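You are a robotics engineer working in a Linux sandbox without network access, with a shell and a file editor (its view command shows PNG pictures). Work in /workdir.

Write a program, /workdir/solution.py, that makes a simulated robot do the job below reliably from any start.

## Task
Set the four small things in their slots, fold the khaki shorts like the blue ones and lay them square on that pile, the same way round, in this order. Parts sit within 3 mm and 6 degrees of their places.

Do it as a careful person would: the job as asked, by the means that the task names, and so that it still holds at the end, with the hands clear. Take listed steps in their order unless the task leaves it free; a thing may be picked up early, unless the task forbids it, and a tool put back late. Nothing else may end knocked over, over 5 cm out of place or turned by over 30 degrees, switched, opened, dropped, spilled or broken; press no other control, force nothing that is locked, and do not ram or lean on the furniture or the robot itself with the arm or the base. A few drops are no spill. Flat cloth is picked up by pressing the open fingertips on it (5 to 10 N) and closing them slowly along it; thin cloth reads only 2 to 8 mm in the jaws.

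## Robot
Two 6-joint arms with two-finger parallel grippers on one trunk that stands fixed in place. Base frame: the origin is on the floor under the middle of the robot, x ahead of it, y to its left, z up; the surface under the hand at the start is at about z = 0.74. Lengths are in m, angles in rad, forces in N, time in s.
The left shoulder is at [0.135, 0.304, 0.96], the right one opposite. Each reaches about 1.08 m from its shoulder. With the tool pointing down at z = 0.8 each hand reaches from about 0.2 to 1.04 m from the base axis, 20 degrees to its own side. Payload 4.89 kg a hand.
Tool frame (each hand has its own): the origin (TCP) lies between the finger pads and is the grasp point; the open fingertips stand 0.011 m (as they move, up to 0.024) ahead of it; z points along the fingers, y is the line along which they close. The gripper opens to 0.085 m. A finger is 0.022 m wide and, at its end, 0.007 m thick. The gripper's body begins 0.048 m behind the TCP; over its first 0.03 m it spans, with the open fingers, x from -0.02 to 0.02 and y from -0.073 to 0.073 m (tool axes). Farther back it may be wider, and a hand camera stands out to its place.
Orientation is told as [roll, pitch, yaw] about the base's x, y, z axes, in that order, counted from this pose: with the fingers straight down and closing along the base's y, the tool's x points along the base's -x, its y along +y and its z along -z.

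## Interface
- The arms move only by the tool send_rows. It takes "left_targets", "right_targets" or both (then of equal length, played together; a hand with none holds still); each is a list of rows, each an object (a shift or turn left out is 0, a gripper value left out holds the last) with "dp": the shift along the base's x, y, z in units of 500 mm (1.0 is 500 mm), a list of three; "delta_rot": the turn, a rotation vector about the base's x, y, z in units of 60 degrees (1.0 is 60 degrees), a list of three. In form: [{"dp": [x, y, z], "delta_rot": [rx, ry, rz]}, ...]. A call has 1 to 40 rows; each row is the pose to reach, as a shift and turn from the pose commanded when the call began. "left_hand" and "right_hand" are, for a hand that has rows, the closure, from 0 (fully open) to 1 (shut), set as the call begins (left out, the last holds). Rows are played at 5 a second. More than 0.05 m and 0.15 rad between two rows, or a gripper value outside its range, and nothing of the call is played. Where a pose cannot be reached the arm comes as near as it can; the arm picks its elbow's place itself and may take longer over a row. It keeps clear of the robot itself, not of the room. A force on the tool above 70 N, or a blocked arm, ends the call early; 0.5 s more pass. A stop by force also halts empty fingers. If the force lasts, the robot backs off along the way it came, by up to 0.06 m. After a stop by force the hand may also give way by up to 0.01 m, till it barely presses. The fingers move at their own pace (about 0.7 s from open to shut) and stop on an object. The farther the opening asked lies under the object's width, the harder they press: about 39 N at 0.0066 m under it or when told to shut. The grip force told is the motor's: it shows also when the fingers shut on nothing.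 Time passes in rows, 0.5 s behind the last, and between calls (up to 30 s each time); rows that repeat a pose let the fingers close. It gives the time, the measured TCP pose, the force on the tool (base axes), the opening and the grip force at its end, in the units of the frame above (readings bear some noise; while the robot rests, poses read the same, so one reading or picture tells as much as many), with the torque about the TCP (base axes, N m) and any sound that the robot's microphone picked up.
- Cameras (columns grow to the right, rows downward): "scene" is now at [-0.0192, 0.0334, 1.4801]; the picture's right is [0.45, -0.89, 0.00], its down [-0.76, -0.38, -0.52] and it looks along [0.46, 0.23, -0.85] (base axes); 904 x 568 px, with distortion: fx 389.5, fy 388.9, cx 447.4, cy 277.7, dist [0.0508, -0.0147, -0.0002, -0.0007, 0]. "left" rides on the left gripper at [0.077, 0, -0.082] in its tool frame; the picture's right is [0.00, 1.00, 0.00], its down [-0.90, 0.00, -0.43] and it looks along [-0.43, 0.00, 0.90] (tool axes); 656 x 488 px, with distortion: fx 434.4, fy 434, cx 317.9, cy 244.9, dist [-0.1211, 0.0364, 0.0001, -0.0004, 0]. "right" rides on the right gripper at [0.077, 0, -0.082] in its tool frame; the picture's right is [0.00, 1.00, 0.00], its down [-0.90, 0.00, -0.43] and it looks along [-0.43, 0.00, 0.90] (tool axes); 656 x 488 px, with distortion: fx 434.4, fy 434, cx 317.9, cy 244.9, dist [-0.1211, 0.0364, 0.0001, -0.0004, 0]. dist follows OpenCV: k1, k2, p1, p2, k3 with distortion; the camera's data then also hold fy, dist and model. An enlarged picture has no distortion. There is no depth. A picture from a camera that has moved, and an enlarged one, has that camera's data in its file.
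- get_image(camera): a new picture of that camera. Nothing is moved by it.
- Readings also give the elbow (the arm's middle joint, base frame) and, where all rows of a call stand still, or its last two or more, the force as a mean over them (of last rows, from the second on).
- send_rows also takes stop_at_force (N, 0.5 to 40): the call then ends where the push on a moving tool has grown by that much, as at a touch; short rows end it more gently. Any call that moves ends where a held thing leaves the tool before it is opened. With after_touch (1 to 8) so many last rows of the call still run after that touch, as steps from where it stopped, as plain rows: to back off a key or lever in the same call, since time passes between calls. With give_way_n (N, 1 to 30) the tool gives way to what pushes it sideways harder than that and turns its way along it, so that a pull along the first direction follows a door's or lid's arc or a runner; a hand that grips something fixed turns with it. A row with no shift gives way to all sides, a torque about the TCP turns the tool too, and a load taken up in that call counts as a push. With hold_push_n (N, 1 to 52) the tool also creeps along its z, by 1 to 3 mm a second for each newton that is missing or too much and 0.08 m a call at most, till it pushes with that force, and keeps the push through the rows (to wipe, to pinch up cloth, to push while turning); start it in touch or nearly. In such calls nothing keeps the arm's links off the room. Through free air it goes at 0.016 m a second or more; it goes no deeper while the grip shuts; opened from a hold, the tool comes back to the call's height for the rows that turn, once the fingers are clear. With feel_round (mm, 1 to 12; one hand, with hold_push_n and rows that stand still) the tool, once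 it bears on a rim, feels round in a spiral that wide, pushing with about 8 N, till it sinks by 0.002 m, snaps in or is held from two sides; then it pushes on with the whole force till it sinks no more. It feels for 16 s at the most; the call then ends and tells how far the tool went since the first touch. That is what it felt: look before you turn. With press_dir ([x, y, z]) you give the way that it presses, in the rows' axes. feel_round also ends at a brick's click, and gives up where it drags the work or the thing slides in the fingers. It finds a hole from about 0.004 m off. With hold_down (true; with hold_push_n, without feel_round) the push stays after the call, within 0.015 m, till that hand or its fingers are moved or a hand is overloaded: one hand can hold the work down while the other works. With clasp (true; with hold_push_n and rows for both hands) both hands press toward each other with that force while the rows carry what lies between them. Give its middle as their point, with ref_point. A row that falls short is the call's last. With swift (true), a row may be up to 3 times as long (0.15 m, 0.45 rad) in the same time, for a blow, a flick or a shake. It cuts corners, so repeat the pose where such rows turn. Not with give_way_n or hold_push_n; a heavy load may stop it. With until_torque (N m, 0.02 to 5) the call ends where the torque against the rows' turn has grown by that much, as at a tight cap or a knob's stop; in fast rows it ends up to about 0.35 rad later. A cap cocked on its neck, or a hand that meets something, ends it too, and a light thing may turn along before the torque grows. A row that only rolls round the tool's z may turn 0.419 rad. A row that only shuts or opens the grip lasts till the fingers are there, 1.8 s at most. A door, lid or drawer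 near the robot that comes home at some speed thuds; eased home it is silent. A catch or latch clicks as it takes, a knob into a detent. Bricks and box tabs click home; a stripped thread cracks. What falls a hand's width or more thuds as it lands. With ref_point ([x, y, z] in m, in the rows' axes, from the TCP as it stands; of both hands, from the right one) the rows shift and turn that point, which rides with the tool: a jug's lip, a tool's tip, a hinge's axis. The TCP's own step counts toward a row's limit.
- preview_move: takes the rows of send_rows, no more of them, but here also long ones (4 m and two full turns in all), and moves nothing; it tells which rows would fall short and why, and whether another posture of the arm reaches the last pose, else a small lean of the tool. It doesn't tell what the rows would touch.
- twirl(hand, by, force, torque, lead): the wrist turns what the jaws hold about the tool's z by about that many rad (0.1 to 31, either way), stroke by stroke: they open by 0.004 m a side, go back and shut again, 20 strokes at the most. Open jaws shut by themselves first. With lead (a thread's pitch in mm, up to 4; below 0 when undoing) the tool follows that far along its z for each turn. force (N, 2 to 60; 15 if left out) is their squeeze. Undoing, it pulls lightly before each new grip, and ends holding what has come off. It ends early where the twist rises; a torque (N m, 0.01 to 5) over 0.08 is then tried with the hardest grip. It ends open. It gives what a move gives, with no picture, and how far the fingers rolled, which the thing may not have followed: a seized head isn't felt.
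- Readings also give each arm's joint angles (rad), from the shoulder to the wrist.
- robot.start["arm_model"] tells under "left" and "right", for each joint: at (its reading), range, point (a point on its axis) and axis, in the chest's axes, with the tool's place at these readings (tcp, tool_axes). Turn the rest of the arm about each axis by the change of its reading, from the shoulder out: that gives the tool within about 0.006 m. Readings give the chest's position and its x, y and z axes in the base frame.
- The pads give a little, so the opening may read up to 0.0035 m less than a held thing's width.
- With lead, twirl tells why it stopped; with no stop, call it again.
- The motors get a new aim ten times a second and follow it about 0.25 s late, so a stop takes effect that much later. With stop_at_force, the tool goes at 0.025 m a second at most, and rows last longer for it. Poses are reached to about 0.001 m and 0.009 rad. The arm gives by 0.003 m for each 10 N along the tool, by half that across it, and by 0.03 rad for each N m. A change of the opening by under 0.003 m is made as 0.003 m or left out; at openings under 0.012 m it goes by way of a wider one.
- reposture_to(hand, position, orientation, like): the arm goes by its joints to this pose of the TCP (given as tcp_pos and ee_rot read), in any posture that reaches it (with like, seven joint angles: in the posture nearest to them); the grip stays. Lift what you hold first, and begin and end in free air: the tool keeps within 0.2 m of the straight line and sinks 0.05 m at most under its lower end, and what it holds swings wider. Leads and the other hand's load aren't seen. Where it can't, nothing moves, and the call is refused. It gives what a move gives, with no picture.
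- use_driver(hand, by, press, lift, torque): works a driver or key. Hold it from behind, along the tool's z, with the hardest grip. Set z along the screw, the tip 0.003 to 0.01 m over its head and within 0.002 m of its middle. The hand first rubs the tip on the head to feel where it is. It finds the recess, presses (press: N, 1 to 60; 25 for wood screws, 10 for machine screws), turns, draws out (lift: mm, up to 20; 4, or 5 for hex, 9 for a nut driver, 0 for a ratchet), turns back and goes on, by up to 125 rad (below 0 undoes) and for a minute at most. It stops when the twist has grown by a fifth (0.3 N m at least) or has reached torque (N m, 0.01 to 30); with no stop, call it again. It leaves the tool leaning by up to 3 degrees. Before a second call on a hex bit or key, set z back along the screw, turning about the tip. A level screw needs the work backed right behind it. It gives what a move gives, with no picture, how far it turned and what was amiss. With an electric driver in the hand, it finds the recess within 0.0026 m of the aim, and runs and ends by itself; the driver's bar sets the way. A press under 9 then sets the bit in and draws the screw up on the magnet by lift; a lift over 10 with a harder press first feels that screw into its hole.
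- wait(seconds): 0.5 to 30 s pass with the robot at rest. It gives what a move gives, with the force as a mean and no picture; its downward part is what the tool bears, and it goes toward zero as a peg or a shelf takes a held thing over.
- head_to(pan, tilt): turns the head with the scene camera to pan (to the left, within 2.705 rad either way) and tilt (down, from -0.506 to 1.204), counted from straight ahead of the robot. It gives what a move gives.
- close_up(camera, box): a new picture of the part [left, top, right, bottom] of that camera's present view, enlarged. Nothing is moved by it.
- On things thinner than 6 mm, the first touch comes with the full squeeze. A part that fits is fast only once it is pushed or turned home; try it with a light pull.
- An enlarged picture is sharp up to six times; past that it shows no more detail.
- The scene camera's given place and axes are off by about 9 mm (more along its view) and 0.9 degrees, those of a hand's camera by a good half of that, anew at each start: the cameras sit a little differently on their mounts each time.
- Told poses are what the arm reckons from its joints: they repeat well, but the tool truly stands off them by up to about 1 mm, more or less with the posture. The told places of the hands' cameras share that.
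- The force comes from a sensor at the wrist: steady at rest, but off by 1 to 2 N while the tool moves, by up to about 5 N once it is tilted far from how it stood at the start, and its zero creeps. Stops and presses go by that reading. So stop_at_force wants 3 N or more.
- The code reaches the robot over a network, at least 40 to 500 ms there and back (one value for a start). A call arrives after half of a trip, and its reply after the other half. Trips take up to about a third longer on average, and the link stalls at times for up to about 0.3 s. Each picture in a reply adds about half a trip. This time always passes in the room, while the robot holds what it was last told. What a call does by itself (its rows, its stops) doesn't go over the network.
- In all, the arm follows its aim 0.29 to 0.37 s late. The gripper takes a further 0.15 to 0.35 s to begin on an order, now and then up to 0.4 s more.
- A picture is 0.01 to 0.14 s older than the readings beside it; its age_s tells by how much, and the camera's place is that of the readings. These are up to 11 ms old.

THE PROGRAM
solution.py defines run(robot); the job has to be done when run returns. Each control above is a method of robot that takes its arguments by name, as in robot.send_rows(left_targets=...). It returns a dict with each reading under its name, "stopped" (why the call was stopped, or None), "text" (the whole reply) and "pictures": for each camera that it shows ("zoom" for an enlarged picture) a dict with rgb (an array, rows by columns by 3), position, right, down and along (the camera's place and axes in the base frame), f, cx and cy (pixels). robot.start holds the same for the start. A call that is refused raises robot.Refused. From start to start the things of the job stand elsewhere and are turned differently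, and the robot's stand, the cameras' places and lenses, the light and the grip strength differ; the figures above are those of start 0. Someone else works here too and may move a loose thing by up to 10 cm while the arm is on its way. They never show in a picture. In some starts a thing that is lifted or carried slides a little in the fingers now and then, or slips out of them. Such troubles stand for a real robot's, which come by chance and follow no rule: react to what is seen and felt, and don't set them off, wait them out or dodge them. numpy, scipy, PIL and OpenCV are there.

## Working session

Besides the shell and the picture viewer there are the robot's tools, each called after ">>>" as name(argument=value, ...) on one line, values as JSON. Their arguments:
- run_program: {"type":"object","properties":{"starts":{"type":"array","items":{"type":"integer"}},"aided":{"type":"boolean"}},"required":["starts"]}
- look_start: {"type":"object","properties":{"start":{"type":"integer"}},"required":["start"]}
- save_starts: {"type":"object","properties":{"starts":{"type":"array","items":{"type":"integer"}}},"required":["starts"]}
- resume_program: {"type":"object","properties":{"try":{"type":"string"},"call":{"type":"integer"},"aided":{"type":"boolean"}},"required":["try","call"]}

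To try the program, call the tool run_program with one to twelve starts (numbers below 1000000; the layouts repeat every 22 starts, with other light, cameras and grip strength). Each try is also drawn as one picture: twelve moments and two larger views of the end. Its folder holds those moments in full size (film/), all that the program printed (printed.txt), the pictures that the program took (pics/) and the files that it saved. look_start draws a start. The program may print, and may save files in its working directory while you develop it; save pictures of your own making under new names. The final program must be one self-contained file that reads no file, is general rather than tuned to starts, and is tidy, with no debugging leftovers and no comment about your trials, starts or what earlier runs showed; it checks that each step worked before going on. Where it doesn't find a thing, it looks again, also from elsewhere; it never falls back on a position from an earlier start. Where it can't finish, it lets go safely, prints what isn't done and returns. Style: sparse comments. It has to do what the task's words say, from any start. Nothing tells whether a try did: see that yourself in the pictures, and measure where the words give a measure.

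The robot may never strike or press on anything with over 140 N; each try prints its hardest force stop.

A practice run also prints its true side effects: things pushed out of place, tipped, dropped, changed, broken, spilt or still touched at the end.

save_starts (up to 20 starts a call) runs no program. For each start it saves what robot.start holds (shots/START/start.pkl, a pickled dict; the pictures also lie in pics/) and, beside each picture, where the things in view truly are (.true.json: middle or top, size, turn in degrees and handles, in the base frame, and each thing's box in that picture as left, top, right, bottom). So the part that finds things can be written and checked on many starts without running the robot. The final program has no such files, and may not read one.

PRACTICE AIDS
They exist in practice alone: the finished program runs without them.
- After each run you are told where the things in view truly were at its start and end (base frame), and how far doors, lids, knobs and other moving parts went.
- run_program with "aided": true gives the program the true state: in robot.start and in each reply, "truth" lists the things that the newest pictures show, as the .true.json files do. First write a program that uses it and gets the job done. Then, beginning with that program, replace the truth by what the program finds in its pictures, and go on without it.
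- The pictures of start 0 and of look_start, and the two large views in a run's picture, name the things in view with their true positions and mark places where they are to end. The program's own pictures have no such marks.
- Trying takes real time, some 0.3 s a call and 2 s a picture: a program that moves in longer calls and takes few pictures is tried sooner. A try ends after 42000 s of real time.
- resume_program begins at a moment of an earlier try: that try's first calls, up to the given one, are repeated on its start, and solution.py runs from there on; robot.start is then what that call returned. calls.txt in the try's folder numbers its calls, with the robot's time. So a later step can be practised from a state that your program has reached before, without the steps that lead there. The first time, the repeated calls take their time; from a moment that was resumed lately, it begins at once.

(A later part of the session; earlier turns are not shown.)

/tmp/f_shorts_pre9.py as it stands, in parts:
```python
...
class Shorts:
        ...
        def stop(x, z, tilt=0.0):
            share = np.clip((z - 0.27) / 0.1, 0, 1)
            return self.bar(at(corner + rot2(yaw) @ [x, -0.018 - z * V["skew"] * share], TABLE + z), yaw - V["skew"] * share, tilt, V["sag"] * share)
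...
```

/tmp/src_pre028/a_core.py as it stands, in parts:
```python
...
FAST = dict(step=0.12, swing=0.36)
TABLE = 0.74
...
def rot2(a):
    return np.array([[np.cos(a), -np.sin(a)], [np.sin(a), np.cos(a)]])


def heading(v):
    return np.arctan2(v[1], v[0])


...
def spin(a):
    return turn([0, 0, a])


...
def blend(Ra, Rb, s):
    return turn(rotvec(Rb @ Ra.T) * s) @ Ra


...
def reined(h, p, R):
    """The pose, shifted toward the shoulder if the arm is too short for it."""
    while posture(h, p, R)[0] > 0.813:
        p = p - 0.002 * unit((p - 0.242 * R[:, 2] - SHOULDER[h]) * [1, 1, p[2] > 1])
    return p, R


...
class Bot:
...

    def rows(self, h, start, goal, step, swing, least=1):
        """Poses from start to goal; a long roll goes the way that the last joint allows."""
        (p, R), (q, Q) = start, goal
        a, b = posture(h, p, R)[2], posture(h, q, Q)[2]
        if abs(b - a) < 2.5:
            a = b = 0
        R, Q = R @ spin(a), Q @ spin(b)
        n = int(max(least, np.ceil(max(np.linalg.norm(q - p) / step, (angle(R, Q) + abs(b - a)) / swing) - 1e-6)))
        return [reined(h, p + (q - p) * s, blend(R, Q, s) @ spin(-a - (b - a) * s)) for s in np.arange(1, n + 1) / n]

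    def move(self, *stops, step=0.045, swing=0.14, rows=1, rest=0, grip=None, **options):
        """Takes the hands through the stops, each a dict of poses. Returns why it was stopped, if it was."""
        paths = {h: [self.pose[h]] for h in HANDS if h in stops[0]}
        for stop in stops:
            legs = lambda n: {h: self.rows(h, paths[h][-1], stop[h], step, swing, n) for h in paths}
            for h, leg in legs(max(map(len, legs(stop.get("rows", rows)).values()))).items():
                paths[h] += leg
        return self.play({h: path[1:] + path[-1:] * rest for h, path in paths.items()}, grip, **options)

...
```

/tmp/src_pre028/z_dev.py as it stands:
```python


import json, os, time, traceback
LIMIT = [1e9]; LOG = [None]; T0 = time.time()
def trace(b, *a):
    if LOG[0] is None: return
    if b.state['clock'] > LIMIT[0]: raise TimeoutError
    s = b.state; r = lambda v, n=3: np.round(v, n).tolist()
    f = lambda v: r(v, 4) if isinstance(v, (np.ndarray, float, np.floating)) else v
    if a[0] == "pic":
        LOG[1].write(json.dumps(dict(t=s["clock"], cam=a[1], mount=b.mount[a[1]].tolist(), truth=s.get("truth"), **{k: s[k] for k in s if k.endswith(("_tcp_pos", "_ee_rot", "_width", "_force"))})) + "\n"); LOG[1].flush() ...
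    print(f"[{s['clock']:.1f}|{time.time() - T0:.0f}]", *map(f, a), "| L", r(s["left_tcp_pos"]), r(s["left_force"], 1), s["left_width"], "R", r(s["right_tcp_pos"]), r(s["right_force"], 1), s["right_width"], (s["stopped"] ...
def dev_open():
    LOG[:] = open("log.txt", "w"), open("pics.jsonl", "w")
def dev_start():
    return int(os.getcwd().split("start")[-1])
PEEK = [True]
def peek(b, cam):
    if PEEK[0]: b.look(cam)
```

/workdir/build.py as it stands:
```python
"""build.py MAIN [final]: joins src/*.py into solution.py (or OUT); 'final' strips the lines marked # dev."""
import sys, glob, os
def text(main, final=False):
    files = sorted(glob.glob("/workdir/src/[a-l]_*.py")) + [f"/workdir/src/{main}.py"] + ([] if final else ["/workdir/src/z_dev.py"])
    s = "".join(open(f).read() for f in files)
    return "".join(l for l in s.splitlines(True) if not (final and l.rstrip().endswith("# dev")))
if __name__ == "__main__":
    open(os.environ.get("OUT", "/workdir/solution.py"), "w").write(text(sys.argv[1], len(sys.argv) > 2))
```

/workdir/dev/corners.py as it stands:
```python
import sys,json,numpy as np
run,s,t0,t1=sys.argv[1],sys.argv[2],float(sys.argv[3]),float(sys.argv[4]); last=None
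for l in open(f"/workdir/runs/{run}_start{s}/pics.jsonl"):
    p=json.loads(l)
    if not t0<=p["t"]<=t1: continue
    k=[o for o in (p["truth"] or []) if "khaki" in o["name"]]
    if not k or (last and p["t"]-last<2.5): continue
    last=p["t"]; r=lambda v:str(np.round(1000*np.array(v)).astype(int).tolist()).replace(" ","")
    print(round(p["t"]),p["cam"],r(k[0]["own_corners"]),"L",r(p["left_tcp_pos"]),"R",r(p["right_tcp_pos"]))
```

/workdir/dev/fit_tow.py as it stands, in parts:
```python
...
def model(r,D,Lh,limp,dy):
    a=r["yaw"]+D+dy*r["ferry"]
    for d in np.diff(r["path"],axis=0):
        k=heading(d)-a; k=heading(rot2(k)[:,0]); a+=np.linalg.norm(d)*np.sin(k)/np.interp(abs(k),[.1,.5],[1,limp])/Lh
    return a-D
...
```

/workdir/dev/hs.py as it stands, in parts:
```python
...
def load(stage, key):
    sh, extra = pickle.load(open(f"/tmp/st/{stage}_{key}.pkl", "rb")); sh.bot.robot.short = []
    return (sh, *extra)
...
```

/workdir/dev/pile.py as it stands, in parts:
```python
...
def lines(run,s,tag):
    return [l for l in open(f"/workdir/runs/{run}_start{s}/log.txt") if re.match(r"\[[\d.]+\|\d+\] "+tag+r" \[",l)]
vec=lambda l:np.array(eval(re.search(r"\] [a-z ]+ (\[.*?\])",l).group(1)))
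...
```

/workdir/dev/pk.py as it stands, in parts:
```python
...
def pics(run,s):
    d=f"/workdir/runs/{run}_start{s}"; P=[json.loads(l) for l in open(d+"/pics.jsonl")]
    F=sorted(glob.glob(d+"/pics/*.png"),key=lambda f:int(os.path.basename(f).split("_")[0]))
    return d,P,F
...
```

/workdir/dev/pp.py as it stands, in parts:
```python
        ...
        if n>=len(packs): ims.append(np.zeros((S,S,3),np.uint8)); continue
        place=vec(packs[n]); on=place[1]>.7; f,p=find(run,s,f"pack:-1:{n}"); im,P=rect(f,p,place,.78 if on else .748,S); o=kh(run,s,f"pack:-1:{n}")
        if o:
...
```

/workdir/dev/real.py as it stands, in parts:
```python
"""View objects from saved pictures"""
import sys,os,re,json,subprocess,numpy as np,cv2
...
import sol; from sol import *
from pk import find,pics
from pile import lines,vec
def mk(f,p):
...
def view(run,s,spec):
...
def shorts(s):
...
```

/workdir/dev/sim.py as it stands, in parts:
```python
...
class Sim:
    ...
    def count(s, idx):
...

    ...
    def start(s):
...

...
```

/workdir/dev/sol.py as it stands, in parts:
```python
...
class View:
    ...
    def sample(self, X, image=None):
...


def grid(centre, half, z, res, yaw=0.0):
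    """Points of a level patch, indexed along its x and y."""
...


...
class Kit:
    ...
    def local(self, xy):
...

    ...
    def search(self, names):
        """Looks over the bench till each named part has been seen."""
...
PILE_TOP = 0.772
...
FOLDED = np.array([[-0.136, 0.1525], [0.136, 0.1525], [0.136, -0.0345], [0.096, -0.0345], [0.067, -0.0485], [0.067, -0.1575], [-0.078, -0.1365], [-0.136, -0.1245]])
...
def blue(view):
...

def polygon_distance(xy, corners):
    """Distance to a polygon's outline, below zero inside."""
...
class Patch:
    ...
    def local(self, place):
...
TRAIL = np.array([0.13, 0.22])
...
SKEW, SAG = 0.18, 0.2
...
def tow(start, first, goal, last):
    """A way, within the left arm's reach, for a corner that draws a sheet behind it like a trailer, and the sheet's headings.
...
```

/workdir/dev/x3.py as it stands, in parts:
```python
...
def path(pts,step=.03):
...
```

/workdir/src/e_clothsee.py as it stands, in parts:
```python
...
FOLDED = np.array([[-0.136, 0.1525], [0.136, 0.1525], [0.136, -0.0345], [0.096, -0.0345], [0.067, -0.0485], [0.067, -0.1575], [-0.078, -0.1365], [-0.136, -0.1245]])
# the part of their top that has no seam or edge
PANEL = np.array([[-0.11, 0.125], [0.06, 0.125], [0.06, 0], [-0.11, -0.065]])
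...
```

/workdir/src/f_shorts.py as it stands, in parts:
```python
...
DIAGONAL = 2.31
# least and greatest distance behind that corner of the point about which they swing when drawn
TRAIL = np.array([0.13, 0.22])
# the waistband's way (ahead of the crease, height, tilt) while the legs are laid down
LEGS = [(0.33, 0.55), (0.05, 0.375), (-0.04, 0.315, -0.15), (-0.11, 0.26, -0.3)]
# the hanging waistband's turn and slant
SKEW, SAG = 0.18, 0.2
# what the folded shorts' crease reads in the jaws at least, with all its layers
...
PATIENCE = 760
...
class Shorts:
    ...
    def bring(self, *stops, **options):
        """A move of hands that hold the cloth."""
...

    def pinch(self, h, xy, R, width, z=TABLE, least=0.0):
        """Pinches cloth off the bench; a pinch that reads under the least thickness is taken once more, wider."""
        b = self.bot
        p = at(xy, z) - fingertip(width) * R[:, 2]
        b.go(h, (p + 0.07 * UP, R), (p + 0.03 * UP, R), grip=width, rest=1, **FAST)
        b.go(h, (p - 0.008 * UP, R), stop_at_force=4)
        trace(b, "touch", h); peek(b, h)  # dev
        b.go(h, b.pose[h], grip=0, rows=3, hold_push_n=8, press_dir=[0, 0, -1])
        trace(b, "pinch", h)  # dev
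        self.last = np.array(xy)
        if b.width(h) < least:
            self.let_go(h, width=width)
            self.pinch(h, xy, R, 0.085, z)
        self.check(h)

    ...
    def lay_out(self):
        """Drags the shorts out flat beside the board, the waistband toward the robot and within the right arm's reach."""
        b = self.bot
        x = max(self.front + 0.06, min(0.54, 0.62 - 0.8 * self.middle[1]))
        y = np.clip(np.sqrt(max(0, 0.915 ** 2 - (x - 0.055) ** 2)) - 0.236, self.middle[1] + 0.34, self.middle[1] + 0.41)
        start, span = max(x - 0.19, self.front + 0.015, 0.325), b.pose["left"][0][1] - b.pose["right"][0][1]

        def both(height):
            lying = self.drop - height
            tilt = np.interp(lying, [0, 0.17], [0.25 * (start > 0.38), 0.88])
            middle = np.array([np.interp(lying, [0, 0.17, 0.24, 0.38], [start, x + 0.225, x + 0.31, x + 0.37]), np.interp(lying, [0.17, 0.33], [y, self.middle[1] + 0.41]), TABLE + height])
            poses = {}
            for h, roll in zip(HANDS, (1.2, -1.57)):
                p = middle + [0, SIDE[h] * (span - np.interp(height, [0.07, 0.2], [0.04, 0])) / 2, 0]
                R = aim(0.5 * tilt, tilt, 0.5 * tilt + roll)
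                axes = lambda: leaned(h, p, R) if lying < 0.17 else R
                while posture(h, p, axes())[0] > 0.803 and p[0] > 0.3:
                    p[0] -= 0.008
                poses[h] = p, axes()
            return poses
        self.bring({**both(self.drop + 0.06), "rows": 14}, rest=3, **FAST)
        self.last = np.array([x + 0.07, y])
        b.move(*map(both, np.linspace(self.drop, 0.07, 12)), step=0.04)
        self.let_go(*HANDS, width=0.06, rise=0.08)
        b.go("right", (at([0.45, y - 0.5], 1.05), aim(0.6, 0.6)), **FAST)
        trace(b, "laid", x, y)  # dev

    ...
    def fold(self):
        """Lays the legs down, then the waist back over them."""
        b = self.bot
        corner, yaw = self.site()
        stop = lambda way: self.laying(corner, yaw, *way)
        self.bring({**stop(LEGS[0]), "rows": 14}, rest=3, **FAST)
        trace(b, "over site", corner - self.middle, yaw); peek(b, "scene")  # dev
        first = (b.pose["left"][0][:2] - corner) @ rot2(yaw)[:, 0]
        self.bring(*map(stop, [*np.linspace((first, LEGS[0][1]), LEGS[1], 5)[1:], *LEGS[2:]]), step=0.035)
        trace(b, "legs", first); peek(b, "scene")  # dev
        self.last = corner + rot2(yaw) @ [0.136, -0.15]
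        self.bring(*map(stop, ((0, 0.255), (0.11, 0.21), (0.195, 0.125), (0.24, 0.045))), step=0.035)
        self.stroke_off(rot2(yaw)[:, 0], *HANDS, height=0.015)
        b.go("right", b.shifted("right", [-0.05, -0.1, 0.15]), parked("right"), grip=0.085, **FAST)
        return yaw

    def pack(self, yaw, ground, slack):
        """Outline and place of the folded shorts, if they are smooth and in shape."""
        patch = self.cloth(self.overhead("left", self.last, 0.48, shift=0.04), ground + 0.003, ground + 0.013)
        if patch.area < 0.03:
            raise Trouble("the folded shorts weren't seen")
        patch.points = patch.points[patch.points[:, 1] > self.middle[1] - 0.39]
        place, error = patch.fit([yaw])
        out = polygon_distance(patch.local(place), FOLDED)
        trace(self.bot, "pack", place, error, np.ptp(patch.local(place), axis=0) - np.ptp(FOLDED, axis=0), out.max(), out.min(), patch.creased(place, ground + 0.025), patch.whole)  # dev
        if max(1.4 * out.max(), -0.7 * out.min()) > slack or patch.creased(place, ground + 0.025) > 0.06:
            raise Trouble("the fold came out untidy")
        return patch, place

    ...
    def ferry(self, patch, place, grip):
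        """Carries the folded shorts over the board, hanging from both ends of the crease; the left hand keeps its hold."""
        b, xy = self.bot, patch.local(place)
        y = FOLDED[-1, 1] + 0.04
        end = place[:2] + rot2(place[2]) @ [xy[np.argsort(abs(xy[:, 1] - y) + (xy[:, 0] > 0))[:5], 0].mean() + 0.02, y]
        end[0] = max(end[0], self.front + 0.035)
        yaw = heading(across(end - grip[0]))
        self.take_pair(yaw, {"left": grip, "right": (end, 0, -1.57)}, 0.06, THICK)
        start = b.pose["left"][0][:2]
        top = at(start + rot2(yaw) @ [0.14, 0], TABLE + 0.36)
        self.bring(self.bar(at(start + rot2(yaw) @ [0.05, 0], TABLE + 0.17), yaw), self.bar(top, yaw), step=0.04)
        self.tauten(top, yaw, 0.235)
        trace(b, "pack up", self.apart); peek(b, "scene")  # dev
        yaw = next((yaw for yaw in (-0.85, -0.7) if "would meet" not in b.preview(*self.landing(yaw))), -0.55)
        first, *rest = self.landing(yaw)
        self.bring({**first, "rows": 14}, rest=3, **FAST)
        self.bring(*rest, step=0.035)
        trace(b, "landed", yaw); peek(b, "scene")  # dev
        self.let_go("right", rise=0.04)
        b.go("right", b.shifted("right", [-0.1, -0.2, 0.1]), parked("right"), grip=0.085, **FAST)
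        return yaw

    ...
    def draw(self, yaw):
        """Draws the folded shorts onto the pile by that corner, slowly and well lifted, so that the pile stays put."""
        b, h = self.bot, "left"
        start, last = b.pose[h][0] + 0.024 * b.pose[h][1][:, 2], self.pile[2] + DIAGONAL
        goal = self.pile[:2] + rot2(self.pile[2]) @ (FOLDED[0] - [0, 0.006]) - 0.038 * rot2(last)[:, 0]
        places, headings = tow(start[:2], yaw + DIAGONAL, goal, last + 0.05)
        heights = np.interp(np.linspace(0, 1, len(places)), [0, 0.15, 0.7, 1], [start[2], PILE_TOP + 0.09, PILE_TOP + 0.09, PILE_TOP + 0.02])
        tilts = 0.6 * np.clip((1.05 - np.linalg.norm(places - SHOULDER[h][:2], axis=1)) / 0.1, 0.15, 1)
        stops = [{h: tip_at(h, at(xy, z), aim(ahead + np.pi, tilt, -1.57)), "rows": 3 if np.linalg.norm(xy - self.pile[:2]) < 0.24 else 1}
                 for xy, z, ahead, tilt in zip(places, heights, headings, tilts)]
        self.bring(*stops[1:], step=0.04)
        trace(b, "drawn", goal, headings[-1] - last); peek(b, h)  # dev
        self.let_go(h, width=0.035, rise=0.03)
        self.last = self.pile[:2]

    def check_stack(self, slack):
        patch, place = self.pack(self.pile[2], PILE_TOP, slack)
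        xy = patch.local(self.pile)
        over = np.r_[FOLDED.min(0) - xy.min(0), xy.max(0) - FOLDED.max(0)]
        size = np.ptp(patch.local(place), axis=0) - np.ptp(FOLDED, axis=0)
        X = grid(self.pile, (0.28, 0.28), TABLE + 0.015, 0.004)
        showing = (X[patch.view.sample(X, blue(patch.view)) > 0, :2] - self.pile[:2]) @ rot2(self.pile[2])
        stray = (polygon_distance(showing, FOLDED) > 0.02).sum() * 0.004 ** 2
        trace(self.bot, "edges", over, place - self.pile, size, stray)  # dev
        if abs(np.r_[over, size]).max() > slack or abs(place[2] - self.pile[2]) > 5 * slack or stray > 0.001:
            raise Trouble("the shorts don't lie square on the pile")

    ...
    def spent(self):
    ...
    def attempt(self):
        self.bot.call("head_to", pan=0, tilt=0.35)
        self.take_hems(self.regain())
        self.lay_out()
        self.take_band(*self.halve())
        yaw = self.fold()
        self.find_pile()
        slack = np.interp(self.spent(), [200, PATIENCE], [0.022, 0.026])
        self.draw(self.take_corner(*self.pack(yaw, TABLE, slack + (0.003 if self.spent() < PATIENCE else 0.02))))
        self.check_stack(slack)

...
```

View /workdir/pics/m.png

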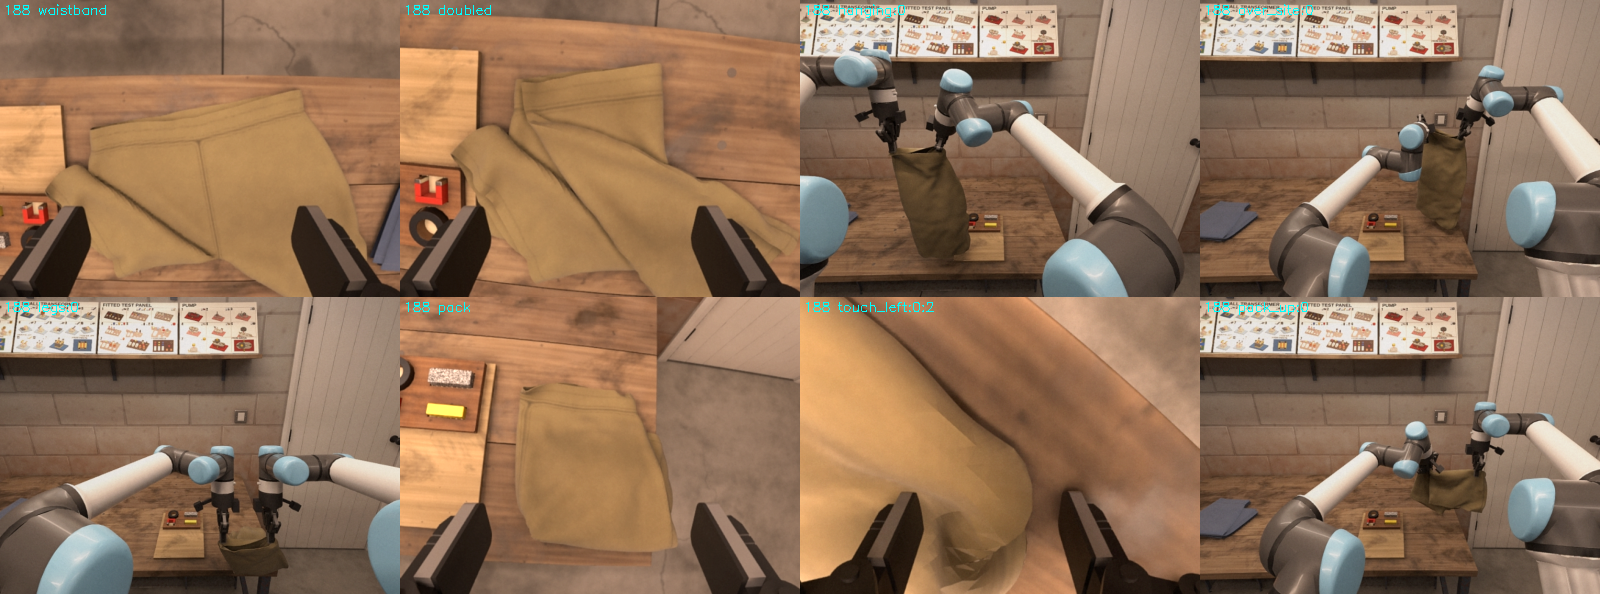

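```bash
cd /workdir/dev; cat hang.py | head -30; python3 hang.py 027,028 2>&1 | tail -30; grep -h "\] laid" ../runs/028_start{169,188,180,170}/log.txt | cut -c1-120; for s in 169 188 170; do t=$(grep -m1 "\] waistband" ../runs/028_start$s/log.txt | sed 's/^\[\([0-9]*\).*/\1/'); python3 corners.py 028 $s $t $((t+57)) | cut -c1-90; echo; done
```

```text
"""hang.py RUNS: true corners at 'over site' and 'legs' in the site frame against the pack's size"""
from pile import *
from pk import find
import glob
from tr import kh
out=[]
for run in sys.argv[1].split(","):
  for d in sorted(glob.glob(f"/workdir/runs/{run}_start*")):
    s=d.split("start")[-1]; L=[l for l in open(d+"/log.txt") if re.match(r"\[\d",l)]; T=lambda l:float(l[1:].split("|")[0])
    P=[json.loads(l) for l in open(d+"/pics.jsonl")]
    def tru(t):
        c=[x for p in P if abs(p["t"]-t)<1.2 and p["t"]>=t-.06 for x in p["truth"] or [] if "khaki" in x["name"]]; return np.array(c[0]["own_corners"]) if c else None
    V=lambda l:[np.array(json.loads(x)) for x in re.findall(r"\[[^\[\]|]*\]",l)]
    for i,l in enumerate(L):
        if "] over site" not in l: continue
        yaw=float(l.split("] ",2)[2].split()[0]); lg=next((m for m in L[i:] if "] legs" in m),None); pk=[m for m in L[i:] if "] pack [" in m][:2]
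        if not lg or not pk: continue
        A,B=tru(T(l)),tru(T(lg)); lp=V(lg.split("| L")[1])[0]; corner=lp[:2]-rot2(yaw)@[-.11,-.018]
        f=lambda x:str(np.round(1000*np.array(x)).astype(int).tolist()).replace(" ","")
        loc=lambda X:None if X is None else np.c_[(X[:2,:2]-corner)@rot2(yaw),X[:2,2]-.74]
        nums=lambda l:[float(x) for x in re.findall(r"-?\d+\.\d+",l.split("| L")[0].split("pack")[1])]
        a,b=loc(A),loc(B)
        if a is None or b is None: continue
        o=np.argsort(b[:,2]); n=[nums(m) for m in pk]; post=n[1] if len(n)>1 and n[1][1]>.7 and T(pk[1])-T(pk[0])<80 else [np.nan]*8
        if n[0][3]>.009: continue
        hp=V(l.split("| L")[1])[0]; x0=((hp[:2]-corner)@rot2(yaw))[0]; a[:,0]-=x0
        K=(np.array(n[0][:2])+rot2(n[0][2])@FOLDED[0]-corner)@rot2(yaw)
        print(run,s,"F" if yaw==0 else " ","hang",f(a[o]).ljust(34),"legs",f(b[o,:2]).ljust(24),"K",f(K).ljust(9),"yaw %.2f"%(n[0][2]-yaw),"size",f(n[0][4:6]),"post",np.round(1000*np.array(post[4:7])))
027 154   hang [[-32,-280,28],[26,-269,35]]       legs [[182,-296],[203,-276]]  K [15,6]    yaw -0.06 size [4,-10] post [11. -4.  8.]
027 155   hang [[58,-255,40],[8,-288,25]]         legs [[204,-277],[178,-310]]  K [12,3]    yaw -0.04 size [8,3] post [ 5. 18. 13.]
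027 155   hang [[-37,-252,29],[-16,-245,44]]      legs [[182,-299],[180,-281]]  K [21,11]   yaw -0.08 size [18,-10] post [20. -3. 14.]
027 156   hang [[-46,-278,30],[5,-250,34]]        legs [[171,-314],[197,-293]]  K [14,-2]   yaw -0.07 size [9,19] post [ 8. 29. 24.]
027 157   hang [[-44,-286,22],[8,-274,33]]        legs [[184,-309],[200,-302]]  K [6,0]     yaw -0.02 size [8,8] post [ 3. 11.  8.]
027 164   hang [[-46,-250,16],[8,-244,36]]        legs [[198,-285],[195,-281]]  K [16,13]   yaw -0.05 size [9,-6] post [5. 3. 5.]
027 165   hang [[-47,-272,45],[15,-273,30]]       legs [[169,-303],[205,-295]]  K [3,-8]    yaw -0.00 size [6,1] post [-1. 16. 11.]
027 169 F hang [[-25,-183,25],[24,-149,51]]       legs [[177,-246],[189,-257]]  K [26,15]   yaw -0.12 size [10,-48] post [-4. 13. 14.]
027 174   hang [[-40,-237,31],[9,-261,35]]        legs [[185,-273],[187,-288]]  K [15,8]    yaw -0.07 size [6,-9] post [ 1. -1.  4.]
027 180 F hang [[-48,-265,43],[54,-262,50]]       legs [[134,-263],[168,-289]]  K [-2,-21]  yaw 0.03 size [20,-78] post [-2. 35. 26.]
027 182   hang [[-51,-271,35],[-12,-267,27]]      legs [[171,-300],[200,-301]]  K [2,-4]    yaw -0.01 size [10,9] post [-2. 11. 13.]
027 190 F hang [[-47,-241,23],[11,-248,33]]       legs [[179,-261],[180,-290]]  K [15,8]    yaw -0.06 size [5,-67] post [ 7. 26. 18.]
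027 190 F hang [[-10,-268,34],[-54,-250,28]]      legs [[168,-288],[169,-257]]  K [11,-3]   yaw -0.04 size [10,-78] post [ 7. 17. 10.]
027 197   hang [[-46,-256,27],[6,-235,44]]        legs [[182,-302],[176,-314]]  K [9,-5]    yaw -0.02 size [17,20] post [18. 25. 23.]
028 156   hang [[-26,-246,31],[13,-227,35]]       legs [[185,-270],[207,-259]]  K [15,13]   yaw -0.06 size [16,-23] post [8. 0. 8.]
028 161   hang [[-34,-239,26],[34,-230,36]]       legs [[191,-267],[220,-261]]  K [11,12]   yaw -0.03 size [7,-23] post [  1. -10.   7.]
028 163   hang [[-36,-252,17],[3,-238,33]]        legs [[202,-275],[205,-256]]  K [12,16]   yaw -0.05 size [3,-21] post [  2. -12.   5.]
028 169 F hang [[-8,-146,25],[46,-149,51]]        legs [[195,-222],[201,-263]]  K [23,17]   yaw -0.09 size [8,-49] post [nan nan nan]
028 170 F hang [[-49,-211,23],[38,-170,43]]       legs [[201,-279],[222,-256]]  K [9,-7]    yaw 0.00 size [6,-71] post [-3.  2.  7.]
028 172   hang [[-28,-208,25],[23,-210,30]]       legs [[202,-250],[224,-244]]  K [18,24]   yaw -0.07 size [11,-31] post [nan nan nan]
028 173   hang [[-23,-253,26],[18,-236,33]]       legs [[190,-284],[218,-254]]  K [11,7]    yaw -0.02 size [10,-18] post [ 4. -4.  4.]
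028 182   hang [[-33,-201,32],[8,-210,46]]        legs [[209,-244],[202,-254]]  K [18,17]   yaw -0.07 size [12,-28] post [  6. -16.   9.]
028 188 F hang [[66,-161,54],[-51,-197,30]]       legs [[195,-268],[129,-268]]  K [9,-21]   yaw 0.00 size [11,-83] post [14. 47. 33.]
028 190 F hang [[-61,-272,30],[10,-262,34]]       legs [[173,-255],[196,-272]]  K [2,-11]   yaw 0.01 size [5,-85] post [0. 7. 8.]
028 197   hang [[-47,-226,18],[-13,-220,42]]      legs [[211,-266],[198,-254]]  K [16,13]   yaw -0.05 size [5,-28] post [  5. -19.   6.]
[236.8|2772] laid 0.71 0.4208 | L [1.005, 0.757, 0.935] [-1.8, 2.5, 0.6] 0.0609 R [0.449, -0.08, 1.05] [-2.1, 0.0, 0.4] 
[210.3|2476] laid 0.7113 0.42 | L [1.003, 0.751, 0.934] [2.0, 1.6, 0.3] 0.0603 R [0.449, -0.08, 1.05] [1.2, 1.4, -1.0] 0
[325.4|2898] laid 0.6606 0.4704 | L [0.965, 0.801, 0.935] [0.3, -0.7, 1.4] 0.0605 R [0.45, -0.03, 1.05] [-0.9, -0.3, -0.
[409.0|5626] laid 0.6606 0.4704 | L [0.97, 0.786, 0.931] [-0.4, -0.9, 1.5] 0.0601 R [0.45, -0.029, 1.049] [-0.5, -0.4, -
[491.7|7657] laid 0.6606 0.4704 | L [0.965, 0.797, 0.93] [-0.3, -1.5, 1.8] 0.0605 R [0.45, -0.029, 1.048] [-0.6, -0.7, -
[252.4|3429] laid 0.6114 0.4904 | L [0.932, 0.758, 0.935] [0.6, 0.2, -2.9] 0.0601 R [0.451, -0.008, 1.05] [1.1, 0.7, -0.
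239 left [[846,177,758],[1136,806,756],[692,620,748],[751,261,755]] L [752,420,1113] R [45
244 left [[846,177,758],[1136,806,756],[692,621,746],[751,261,755]] L [726,629,765] R [450
250 left [[844,180,758],[927,682,755],[749,281,757],[746,265,750]] L [778,281,778] R [450,
257 left [[844,180,758],[927,682,755],[756,269,771],[747,263,750]] L [814,372,1010] R [450
264 right [[844,180,758],[927,682,755],[760,268,767],[747,263,750]] L [726,546,996] R [765
276 left [[844,180,758],[927,681,755],[767,268,776],[763,267,760]] L [740,427,766] R [765,
286 scene [[689,122,790],[763,143,809],[700,200,1285],[703,197,1269]] L [698,358,1285] R [
291 scene [[905,-213,765],[959,-216,791],[887,-276,1260],[888,-278,1243]] L [913,-125,1288

212 left [[851,167,783],[1122,785,748],[674,605,746],[741,244,755]] L [754,420,1113] R [44
217 left [[851,167,783],[1122,785,748],[673,605,745],[741,244,755]] L [709,612,765] R [449
224 left [[841,164,769],[934,670,750],[736,265,757],[735,243,750]] L [768,265,778] R [449,
230 left [[841,164,769],[934,670,750],[739,266,769],[735,244,751]] L [812,358,1010] R [449
238 right [[841,164,769],[934,670,750],[744,265,769],[736,244,751]] L [702,532,996] R [750
247 left [[841,163,769],[934,662,750],[751,267,777],[747,252,762]] L [721,414,768] R [750,
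258 scene [[737,130,793],[786,191,809],[702,203,1284],[697,189,1268]] L [700,358,1286] R [
263 scene [[861,-266,770],[978,-230,794],[889,-271,1259],[879,-286,1246]] L [912,-126,1288
268 scene [[808,-337,737],[874,-337,728],[571,-239,998],[559,-257,994]] L [569,-87,1000] R

254 left [[900,151,741],[1003,827,750],[654,706,746],[623,335,754]] L [714,491,1113] R [45
259 left [[900,151,741],[1003,827,750],[654,707,743],[623,335,754]] L [686,705,765] R [451
265 left [[900,151,742],[865,714,752],[627,356,753],[612,341,750]] L [653,349,777] R [450,
272 left [[900,151,742],[864,714,752],[631,324,765],[613,332,750]] L [762,412,1010] R [450
280 right [[900,151,742],[864,714,752],[634,324,763],[613,331,750]] L [650,610,995] R [631
291 left [[900,151,742],[864,710,752],[633,324,770],[622,330,761]] L [640,490,768] R [632,
300 scene [[671,133,788],[691,169,794],[622,192,1276],[612,199,1270]] L [619,359,1286] R [
305 scene [[833,-279,763],[920,-238,783],[858,-326,1254],[849,-318,1249]] L [882,-168,1287
310 scene [[781,-347,739],[802,-324,759],[470,-251,996],[457,-248,995]] L [470,-86,1000] R
```

```bash
cd /workdir/dev; python3 - <<'E'
import json,numpy as np,re
for s in (169,190,161,163):
    L=open(f"/workdir/runs/028_start{s}/log.txt").read().splitlines(); t0=[float(l[1:].split("|")[0]) for l in L if "] swapped" in l][0]
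    out=[]
    for l in open(f"/workdir/runs/028_start{s}/pics.jsonl"):
        p=json.loads(l)
        k=[o for o in (p["truth"] or []) if "khaki" in o["name"]]
        if k and t0-.1<=p["t"]<t0+6:
            c=np.array(k[0]["own_corners"]); q=c[c[:,2].argmin()]; out.append("%.1f:%d,%d"%(p["t"]-t0,1000*q[0],1000*q[1]))
    print(s,*out)
E
python3 - <<'E'
import re,glob,numpy as np
for d in sorted(glob.glob("/workdir/runs/028_start*/log.txt")):
    L=open(d).read().splitlines(); P=lambda l:np.array(eval(re.search(r"\| L (\[.*?\])",l).group(1)))
    a=[l for l in L if "] hanging" in l]; b=[l for l in L if "] over site" in l]
    if a and b: print(d[-11:-8],(P(b[0])-P(a[0])).round(2),round(float(b[0][1:].split("|")[0])-float(a[0][1:].split("|")[0]),1))
E
```

```text
169 0.0:670,70 1.9:672,84 1.9:664,61 1.9:683,84 4.9:671,80 4.9:674,73 4.9:681,82
190 0.0:581,85 1.3:591,89 1.3:585,84 1.3:582,82 4.2:597,90 4.2:598,90 4.2:598,89
161 0.0:606,86 2.1:610,80 2.1:597,92 2.1:592,83 5.7:605,90 5.7:599,84 5.7:596,85
163 0.0:587,81 1.6:594,90 1.6:599,90 1.6:605,89 4.2:606,91 4.2:613,95 4.2:616,96
156 [ 0.25 -0.17  0.  ] 4.3
161 [ 0.29 -0.22  0.  ] 5.5
163 [ 0.26 -0.17  0.  ] 4.8
169 [ 0.22 -0.48  0.  ] 4.9
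170 [ 0.26 -0.53  0.  ] 4.4
172 [ 0.36 -0.22  0.  ] 4.8
173 [ 0.29 -0.22  0.  ] 5.2
182 [ 0.34 -0.22  0.  ] 4.6
188 [ 0.21 -0.48  0.  ] 4.9
190 [ 0.28 -0.41  0.  ] 4.2
197 [ 0.35 -0.22  0.  ] 4.4
```

```bash
cd /workdir/dev; grep -h "\] edges" ../runs/027_start*/log.txt | cut -d']' -f2 | tr '\n' ' '; echo; cat > towfit2.py <<'E'
from real import *
import pickle
T=pickle.load(open("/tmp/tows2.pkl","rb")); D=2.31; wrap=lambda a:(a+np.pi)%(2*np.pi)-np.pi
def pred(t,places,tau):
    h=t[4]+D+.1*t[2]
    for d in np.diff(places,axis=0):
        for _ in range(4): h+=np.linalg.norm(d)/4*np.sin(np.arctan2(d[1],d[0])-h)/tau
    return h-D-t[5][2]
y=np.array([(wrap(t[6][2]-t[5][2])+(t[-2]-.07+t[-1])/2)/2 for t in T]); tn=np.array([t[5][2]-t[4]-.8 for t in T]); F=np.array([t[2] for t in T]); M={}
for tau in (.07,.1,.13,.17):
    p=np.array([pred(t,t[7],tau) for t in T]); c=np.polyfit(tn,y-p,1); M[tau]=c; print(tau,c.round(3),"sd %.3f"%(y-p-np.polyval(c,tn)).std())
for trail,over,k in (((.13,.22),.05,0),((.09,.16),.06,0),((.09,.16),.06,.25),((.09,.16),.055,.3),((.1,.18),.05,.3)):
    sol.TRAIL=np.array(trail); P=[sol.tow(t[7][0],t[4]+D,t[7][-1],t[5][2]+D+over+k*x)[0] for t,x in zip(T,tn)]
    for tau in (.1,.13):
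        e=np.array([pred(t,p,tau) for t,p in zip(T,P)])+np.polyval(M[tau],tn)
        print(trail,over,k,tau,"near %.3f %.3f"%(e[~F].mean(),e[~F].std()),"ferry",e[F].round(2))
E
python3 towfit2.py
```

```text
 edges [0.0034, -0.0045, 0.0069, -0.0  edges [-0.0006, 0.007, 0.0071, 0.0122  edges [0.0148, 0.0056, 0.0095, 0.0035  edges [-0.003, 0.0112, 0.0046, -0.001  edges [0.0157, 0.0076, -0.001, 0.0052  edges [0.0048, -0.0072, -0.0001, 0.027  edges [0.0005, -0.0089, 0.0035, 0.0109  edges [-0.0044, -0.0058, 0.0083, 0.0195  edges [0.0092, 0.0021, -0.0019, 0.0139 
0.07 [-0.151 -0.077] sd 0.049
0.1 [-0.232 -0.07 ] sd 0.043
0.13 [-0.324 -0.05 ] sd 0.041
0.17 [-0.432 -0.01 ] sd 0.047
(0.13, 0.22) 0.05 0 0.1 near 0.001 0.018 ferry [0.13 0.12 0.05 0.05 0.13 0.08 0.11 0.05]
(0.13, 0.22) 0.05 0 0.13 near 0.008 0.027 ferry [0.13 0.1  0.05 0.05 0.13 0.06 0.06 0.05]
(0.09, 0.16) 0.06 0 0.1 near -0.010 0.020 ferry [0.07 0.05 0.01 0.01 0.07 0.03 0.02 0.01]
(0.09, 0.16) 0.06 0 0.13 near -0.007 0.031 ferry [ 0.08  0.05  0.    0.    0.08  0.02 -0.01  0.  ]
(0.09, 0.16) 0.06 0.25 0.1 near -0.002 0.004 ferry [0.   0.01 0.   0.   0.   0.   0.01 0.  ]
(0.09, 0.16) 0.06 0.25 0.13 near 0.001 0.009 ferry [ 0.01  0.01 -0.   -0.    0.01 -0.   -0.02 -0.  ]
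(0.09, 0.16) 0.055 0.3 0.1 near -0.006 0.008 ferry [-0.02 -0.   -0.   -0.   -0.02 -0.    0.   -0.  ]
(0.09, 0.16) 0.055 0.3 0.13 near -0.002 0.004 ferry [-0.01 -0.01 -0.01 -0.01 -0.01 -0.01 -0.03 -0.01]
(0.1, 0.18) 0.05 0.3 0.1 near -0.005 0.010 ferry [-0.01  0.01  0.    0.   -0.01  0.    0.01  0.01]
(0.1, 0.18) 0.05 0.3 0.13 near 0.001 0.002 ferry [-0.    0.01  0.    0.   -0.   -0.   -0.01 -0.  ]
```

```bash
cd /workdir; python3 - <<'E'
def edit(p,pairs):
    s=open(p).read()
    for a,b in pairs:
        assert s.count(a)==1,(a,s.count(a))
        s=s.replace(a,b)
    open(p,'w').write(s)
edit('src/a_core.py',[
('def rows(self, h, start, goal, step, swing, least=1):','def rows(self, h, start, goal, step, swing, least=1, ease=False):'),
('''        return [reined(h, p + (q - p) * s, blend(R, Q, s) @ spin(-a - (b - a) * s)) for s in np.arange(1, n + 1) / n]''',
'''        shares = np.arange(1, n + 1) / n
        if ease:
            shares -= np.sin(2 * np.pi * shares) / (2 * np.pi)
        return [reined(h, p + (q - p) * s, blend(R, Q, s) @ spin(-a - (b - a) * s)) for s in shares]'''),
('rest=0, grip=None, **options):','rest=0, grip=None, ease=False, **options):'),
('stop[h], step, swing, n) for h','stop[h], step, swing, n, ease) for h'),
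])
edit('src/f_shorts.py',[
('TRAIL = np.array([0.13, 0.22])','TRAIL = np.array([0.1, 0.18])'),
('SKEW, SAG = 0.18, 0.2','SKEW, SAG = 0.19, 0.2'),
('(FOLDED[0] - [0, 0.006]) - 0.038','FOLDED[0] - 0.035'),
('''        places, headings = tow(start[:2], yaw + DIAGONAL, goal, last + 0.05)''',
'''        lag = 0.3 * (self.pile[2] - yaw) - 0.19
        places, headings = tow(start[:2], yaw + DIAGONAL, goal, last + lag)'''),
('[0, 0.15, 0.7, 1]','[0, 0.15, 0.85, 1]'),
('''    def pinch(self''','''    def glide(self, stop):
        """Carries the hanging cloth without setting it swinging."""
        self.bring(stop, rows=19, rest=4, ease=True, step=0.06, swing=0.18)

    def pinch(self'''),
('''self.bring({**both(self.drop + 0.06), "rows": 14}, rest=3, **FAST)''','''self.glide(both(self.drop + 0.06))'''),
('''self.bring({**stop(LEGS[0]), "rows": 14}, rest=3, **FAST)''','''self.glide(stop(LEGS[0]))'''),
('''self.bring({**first, "rows": 14}, rest=3, **FAST)''','''self.glide(first)'''),
('''        out = polygon_distance(patch.local(place), FOLDED)
''','''        xy = patch.local(place)
        out = polygon_distance(xy[np.linalg.norm(xy - FOLDED[0], axis=1) > spare], FOLDED)
'''),
('''    def pack(self, yaw, ground, slack):
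        """Outline and place of the folded shorts, if they are smooth and in shape."""''','''    def pack(self, yaw, ground, slack, spare=0.0):
        """Outline and place of the folded shorts, if they are smooth and in shape, sparing so much around the corner that is pinched."""'''),
('''slack + (0.003 if self.spent() < PATIENCE else 0.02))))''','''slack + (0.003 if self.spent() < PATIENCE else 0.02), 0.06)))'''),
('''        xy = patch.local(self.pile)
        over = np.r_[FOLDED.min(0) - xy.min(0), xy.max(0) - FOLDED.max(0)]
''','''        X = grid(self.pile, (0.24, 0.24), PILE_TOP - 0.004, 0.002)
        showing = (X[patch.view.sample(X, blue(patch.view)) > 0, :2] - self.pile[:2]) @ rot2(self.pile[2])
        # blue outside the pile's old outline tells how far it was dragged along
        low, high = np.percentile(np.vstack([showing, FOLDED * 0]), [2, 98], axis=0)
        dragged = np.minimum(low - FOLDED.min(0), 0) + np.maximum(high - FOLDED.max(0), 0)
        xy = patch.local(self.pile) - dragged
        over = np.r_[FOLDED.min(0) - xy.min(0), xy.max(0) - FOLDED.max(0)]
'''),
('''        X = grid(self.pile, (0.28, 0.28), TABLE + 0.015, 0.004)
        showing = (X[patch.view.sample(X, blue(patch.view)) > 0, :2] - self.pile[:2]) @ rot2(self.pile[2])
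        stray = (polygon_distance(showing, FOLDED) > 0.02).sum() * 0.004 ** 2
''',''),
('size, stray)  # dev','size, dragged)  # dev'),
(' > 5 * slack or stray > 0.001:',' > 5 * slack:'),
])
E
cd dev; cat > chk.py <<'E'
"""chk.py RUN starts: check_stack replayed on saved pictures"""
from real import *
for run in sys.argv[1].split(","):
  for s in sorted(d[-3:] for d in __import__("glob").glob(f"/workdir/runs/{run}_start*")):
    packs=lines(run,s,"pack"); t=lambda l:float(l[1:].split("|")[0])
    for n,l in enumerate(packs):
        sh=shorts(s); v=view(run,s,f"pack:-1:{n}"); sh.overhead=lambda *a,**k:v; pl=vec(l); out=[]
        sol.trace=lambda b,*a:out.append(a)
        r=lambda x:str(np.round(1000*np.array(x)).astype(int).tolist()).replace(" ","")
        try:
            if pl[1]>.7:
                sh.pile=vec([q for q in lines(run,s,"pile") if t(q)<t(l)][-1]); sh.pile[2]=heading(rot2(sh.pile[2])[:,0]); sh.check_stack(.022)
            else: sh.pack(pl[2],TABLE,.025,.06)
            res="ok"
        except Trouble as e: res=str(e)[:20]
        if pl[1]>.7 or res!="ok": print(run,s,"on " if pl[1]>.7 else "pre",res,"out",r(out[0][4:6]),*(("over",r(out[1][1]),"size",r(out[1][3]),"drag",r(out[1][4])) if len(out)>1 else ()))
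E
python3 chk.py 027,028
```

```text
027 154 on  ok out [8,-17] over [3,-5,7,0] size [11,-4] drag [0,0]
027 155 on  ok out [13,-16] over [-1,7,7,12] size [5,18] drag [0,0]
027 155 on  ok out [14,-26] over [15,6,9,3] size [20,-3] drag [0,0]
027 156 on  the fold came out un out [25,-15]
027 157 on  ok out [8,-14] over [-3,11,5,-1] size [3,11] drag [0,0]
027 164 on  ok out [5,-13] over [16,9,-1,4] size [5,3] drag [0,1]
027 165 on  ok out [11,-13] over [-2,0,4,19] size [-1,15] drag [-1,0]
027 169 on  the shorts don't lie out [14,-18] over [5,-7,0,27] size [-4,13] drag [0,0]
027 174 on  ok out [4,-14] over [1,-9,3,11] size [1,-1] drag [0,0]
027 180 on  the fold came out un out [26,-32]
027 182 on  ok out [13,-12] over [-4,-6,8,19] size [-2,11] drag [0,0]
027 190 on  the fold came out un out [18,-13]
027 190 on  ok out [11,-15] over [9,2,-2,14] size [7,17] drag [0,0]
027 197 on  the fold came out un out [23,-25]
028 156 on  ok out [7,-20] over [5,-15,12,5] size [8,0] drag [0,0]
028 161 on  ok out [7,-15] over [-9,-5,13,-11] size [1,-10] drag [-5,3]
028 163 on  ok out [5,-19] over [-10,-6,15,-13] size [2,-12] drag [-6,1]
028 169 on  the shorts don't lie out [0,-15] over [-1,-38,6,40] size [-11,-4] drag [-10,0]
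028 170 on  the shorts don't lie out [7,-25] over [-31,12,27,-13] size [-3,2] drag [-28,21]
028 172 pre the fold came out un out [23,-34]
028 173 on  ok out [4,-21] over [-14,7,20,-15] size [4,-4] drag [-13,6]
028 182 on  ok out [9,-17] over [2,-6,7,-14] size [6,-16] drag [0,3]
028 188 on  the fold came out un out [33,-27]
028 190 on  ok out [8,-9] over [5,6,-8,3] size [0,7] drag [0,0]
028 197 on  ok out [6,-18] over [-5,-5,12,-17] size [5,-19] drag [-4,3]
```

```bash
cd /workdir; cat > dev/ed.py <<'E'
def edit(p,pairs):
    s=open(p).read()
    for a,b in pairs:
        assert s.count(a)==1,(a,s.count(a))
        s=s.replace(a,b)
    open(p,'w').write(s)
E
python3 - <<'E'
import sys; sys.path.insert(0,'dev')
from ed import edit
edit('src/f_shorts.py',[
('''        xy = patch.local(place)
        out = polygon_distance(xy[np.linalg.norm(xy - FOLDED[0], axis=1) > spare], FOLDED)
''','''        out = polygon_distance(patch.local(place), HULL).max()
        gap = -polygon_distance(patch.local(place), FOLDED).min()
'''),
('out.max(), out.min(), patch.creased','out, -gap, patch.creased'),
('max(1.4 * out.max(), -0.7 * out.min())','max(1.4 * out, 0.7 * gap)'),
('''    def pack(self, yaw, ground, slack, spare=0.0):
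        """Outline and place of the folded shorts, if they are smooth and in shape, sparing so much around the corner that is pinched."""''','''    def pack(self, yaw, ground, slack):
        """Outline and place of the folded shorts, if they are smooth and in shape."""'''),
('else 0.02), 0.06)))','else 0.02))))'),
('np.vstack([showing, FOLDED * 0])','np.vstack([showing, [0, 0]])'),
])
edit('src/e_clothsee.py',[('# the part of their top','HULL = FOLDED[[0, 1, 2, 5, 6, 7]]\n# the part of their top')])
E
cd dev; sed -i 's/,.025,.06)/,.025)/' chk.py; python3 chk.py 027,028 | grep -v " ok "; python3 pile.py 027 156,197,190,155 395 on; python3 - <<'E'
import cv2
a=cv2.imread('/workdir/pics/m.png'); print(a.shape)
E
```

```text
027 156 on  the fold came out un out [25,-15]
027 169 on  the shorts don't lie out [14,-18] over [5,-7,0,27] size [-4,13] drag [0,0]
027 180 on  the fold came out un out [26,-32]
027 190 on  the fold came out un out [18,-13]
027 197 on  the fold came out un out [23,-25]
028 169 on  the shorts don't lie out [0,-15] over [-1,-38,6,40] size [-11,-4] drag [-10,0]
028 170 on  the shorts don't lie out [7,-25] over [-31,12,27,-13] size [-3,2] drag [-28,21]
028 188 on  the fold came out un out [33,-27]
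190 on  H,H,W,W,C [[-20,14],[-25,2],[2,22],[-23,22],[-24,8]] top 0.805
155 on  H,H,W,W,C [[-20,-11],[4,27],[3,14],[-11,15],[-15,1]] top 0.806
155 on  H,H,W,W,C [[-43,-9],[-41,13],[-3,-8],[-24,-12],[-19,-35]] top 0.811
(395, 1185, 3)
```

```bash
cd /workdir; python3 build.py m_dev1; cp -r src /tmp/src_029; cd dev; (timeout 500 python3 s13.py "[(3,1,{}),(14,1,{})]" 2>&1 | tail -5); cut -c1-150 /tmp/st/log_flat3_1.txt | tail -5; cut -c1-150 /tmp/st/log_flat14_1.txt | tail -5
```

```text
3_1 the shorts don't lie square on the pile rms40 max107 y-0 o4,11 t0.830 89 1 [(55.4, 'right', 'RAM', np.float64(-0.007))]
14_1 the shorts don't lie square on the pile rms27 max63 y-9 o6,-56 t0.820 119 0 []
[71.5|53] touch left | L [0.841, 0.442, 0.765] [0, 0, 4] 0.06 R [0.42, -0.6, 1.13] [0.0, 0.0, 0.0] 0.085 stopped in row 1 (left hand): the force on th
[72.8|56] pinch left | L [0.841, 0.443, 0.77] [0, 0, 8] 0.009 R [0.42, -0.6, 1.13] [0.0, 0.0, 0.0] 0.085 
[84.7|76] drawn [0.3445, 1.159] 0.0939 | L [0.334, 1.168, 0.812] [0.0, 0.0, 0.0] 0.009 R [0.42, -0.6, 1.13] [0.0, 0.0, 0.0] 0.085 
[89.1|80] pack [0.4652, 1.0436, 0.0874] 0.0076 [0.0394, -0.0079] 0.0232 -0.024 0 True | L [0.532, 1.016, 1.113] [0.0, 0.0, 0.0] 0.085 R [0.42, -0.6, 1
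[89.1|80] edges [0.0182, -0.0169, 0.0221, 0.0066] [0.0009, 0.0044, 0.0281] [0.0394, -0.0079] [0.0, 0.0] | L [0.532, 1.016, 1.113] [0.0, 0.0, 0.0] 0.08
[85.9|69] pack up 0.233 | L [0.696, 0.09, 1.1] [0.0, 0.0, 0.0] 0.009 R [0.673, -0.144, 1.1] [0.0, 0.0, 0.0] 0.009 
[95.2|82] landed -0.85 | L [0.61, 0.704, 0.795] [0.0, 0.0, 0.0] 0.009 R [0.435, 0.55, 0.795] [0.0, 0.0, 0.0] 0.009 
[114.0|110] drawn [0.4167, 1.2469] 0.0324 | L [0.407, 1.251, 0.814] [0.0, 0.0, 0.0] 0.009 R [0.42, -0.6, 1.13] [0.0, 0.0, 0.0] 0.085 
[118.7|113] pack [0.5249, 1.0585, -0.1864] 0.0062 [0.0151, -0.0175] 0.0103 -0.0282 0 False | L [0.53, 1.041, 1.113] [0.0, 0.0, 0.0] 0.085 R [0.42, -0.
[118.7|113] edges [-0.002, 0.0378, 0.0235, -0.0391] [0.0049, -0.0542, -0.1167] [0.0151, -0.0175] [0.0, 0.0] | L [0.53, 1.041, 1.113] [0.0, 0.0, 0.0] 0
```

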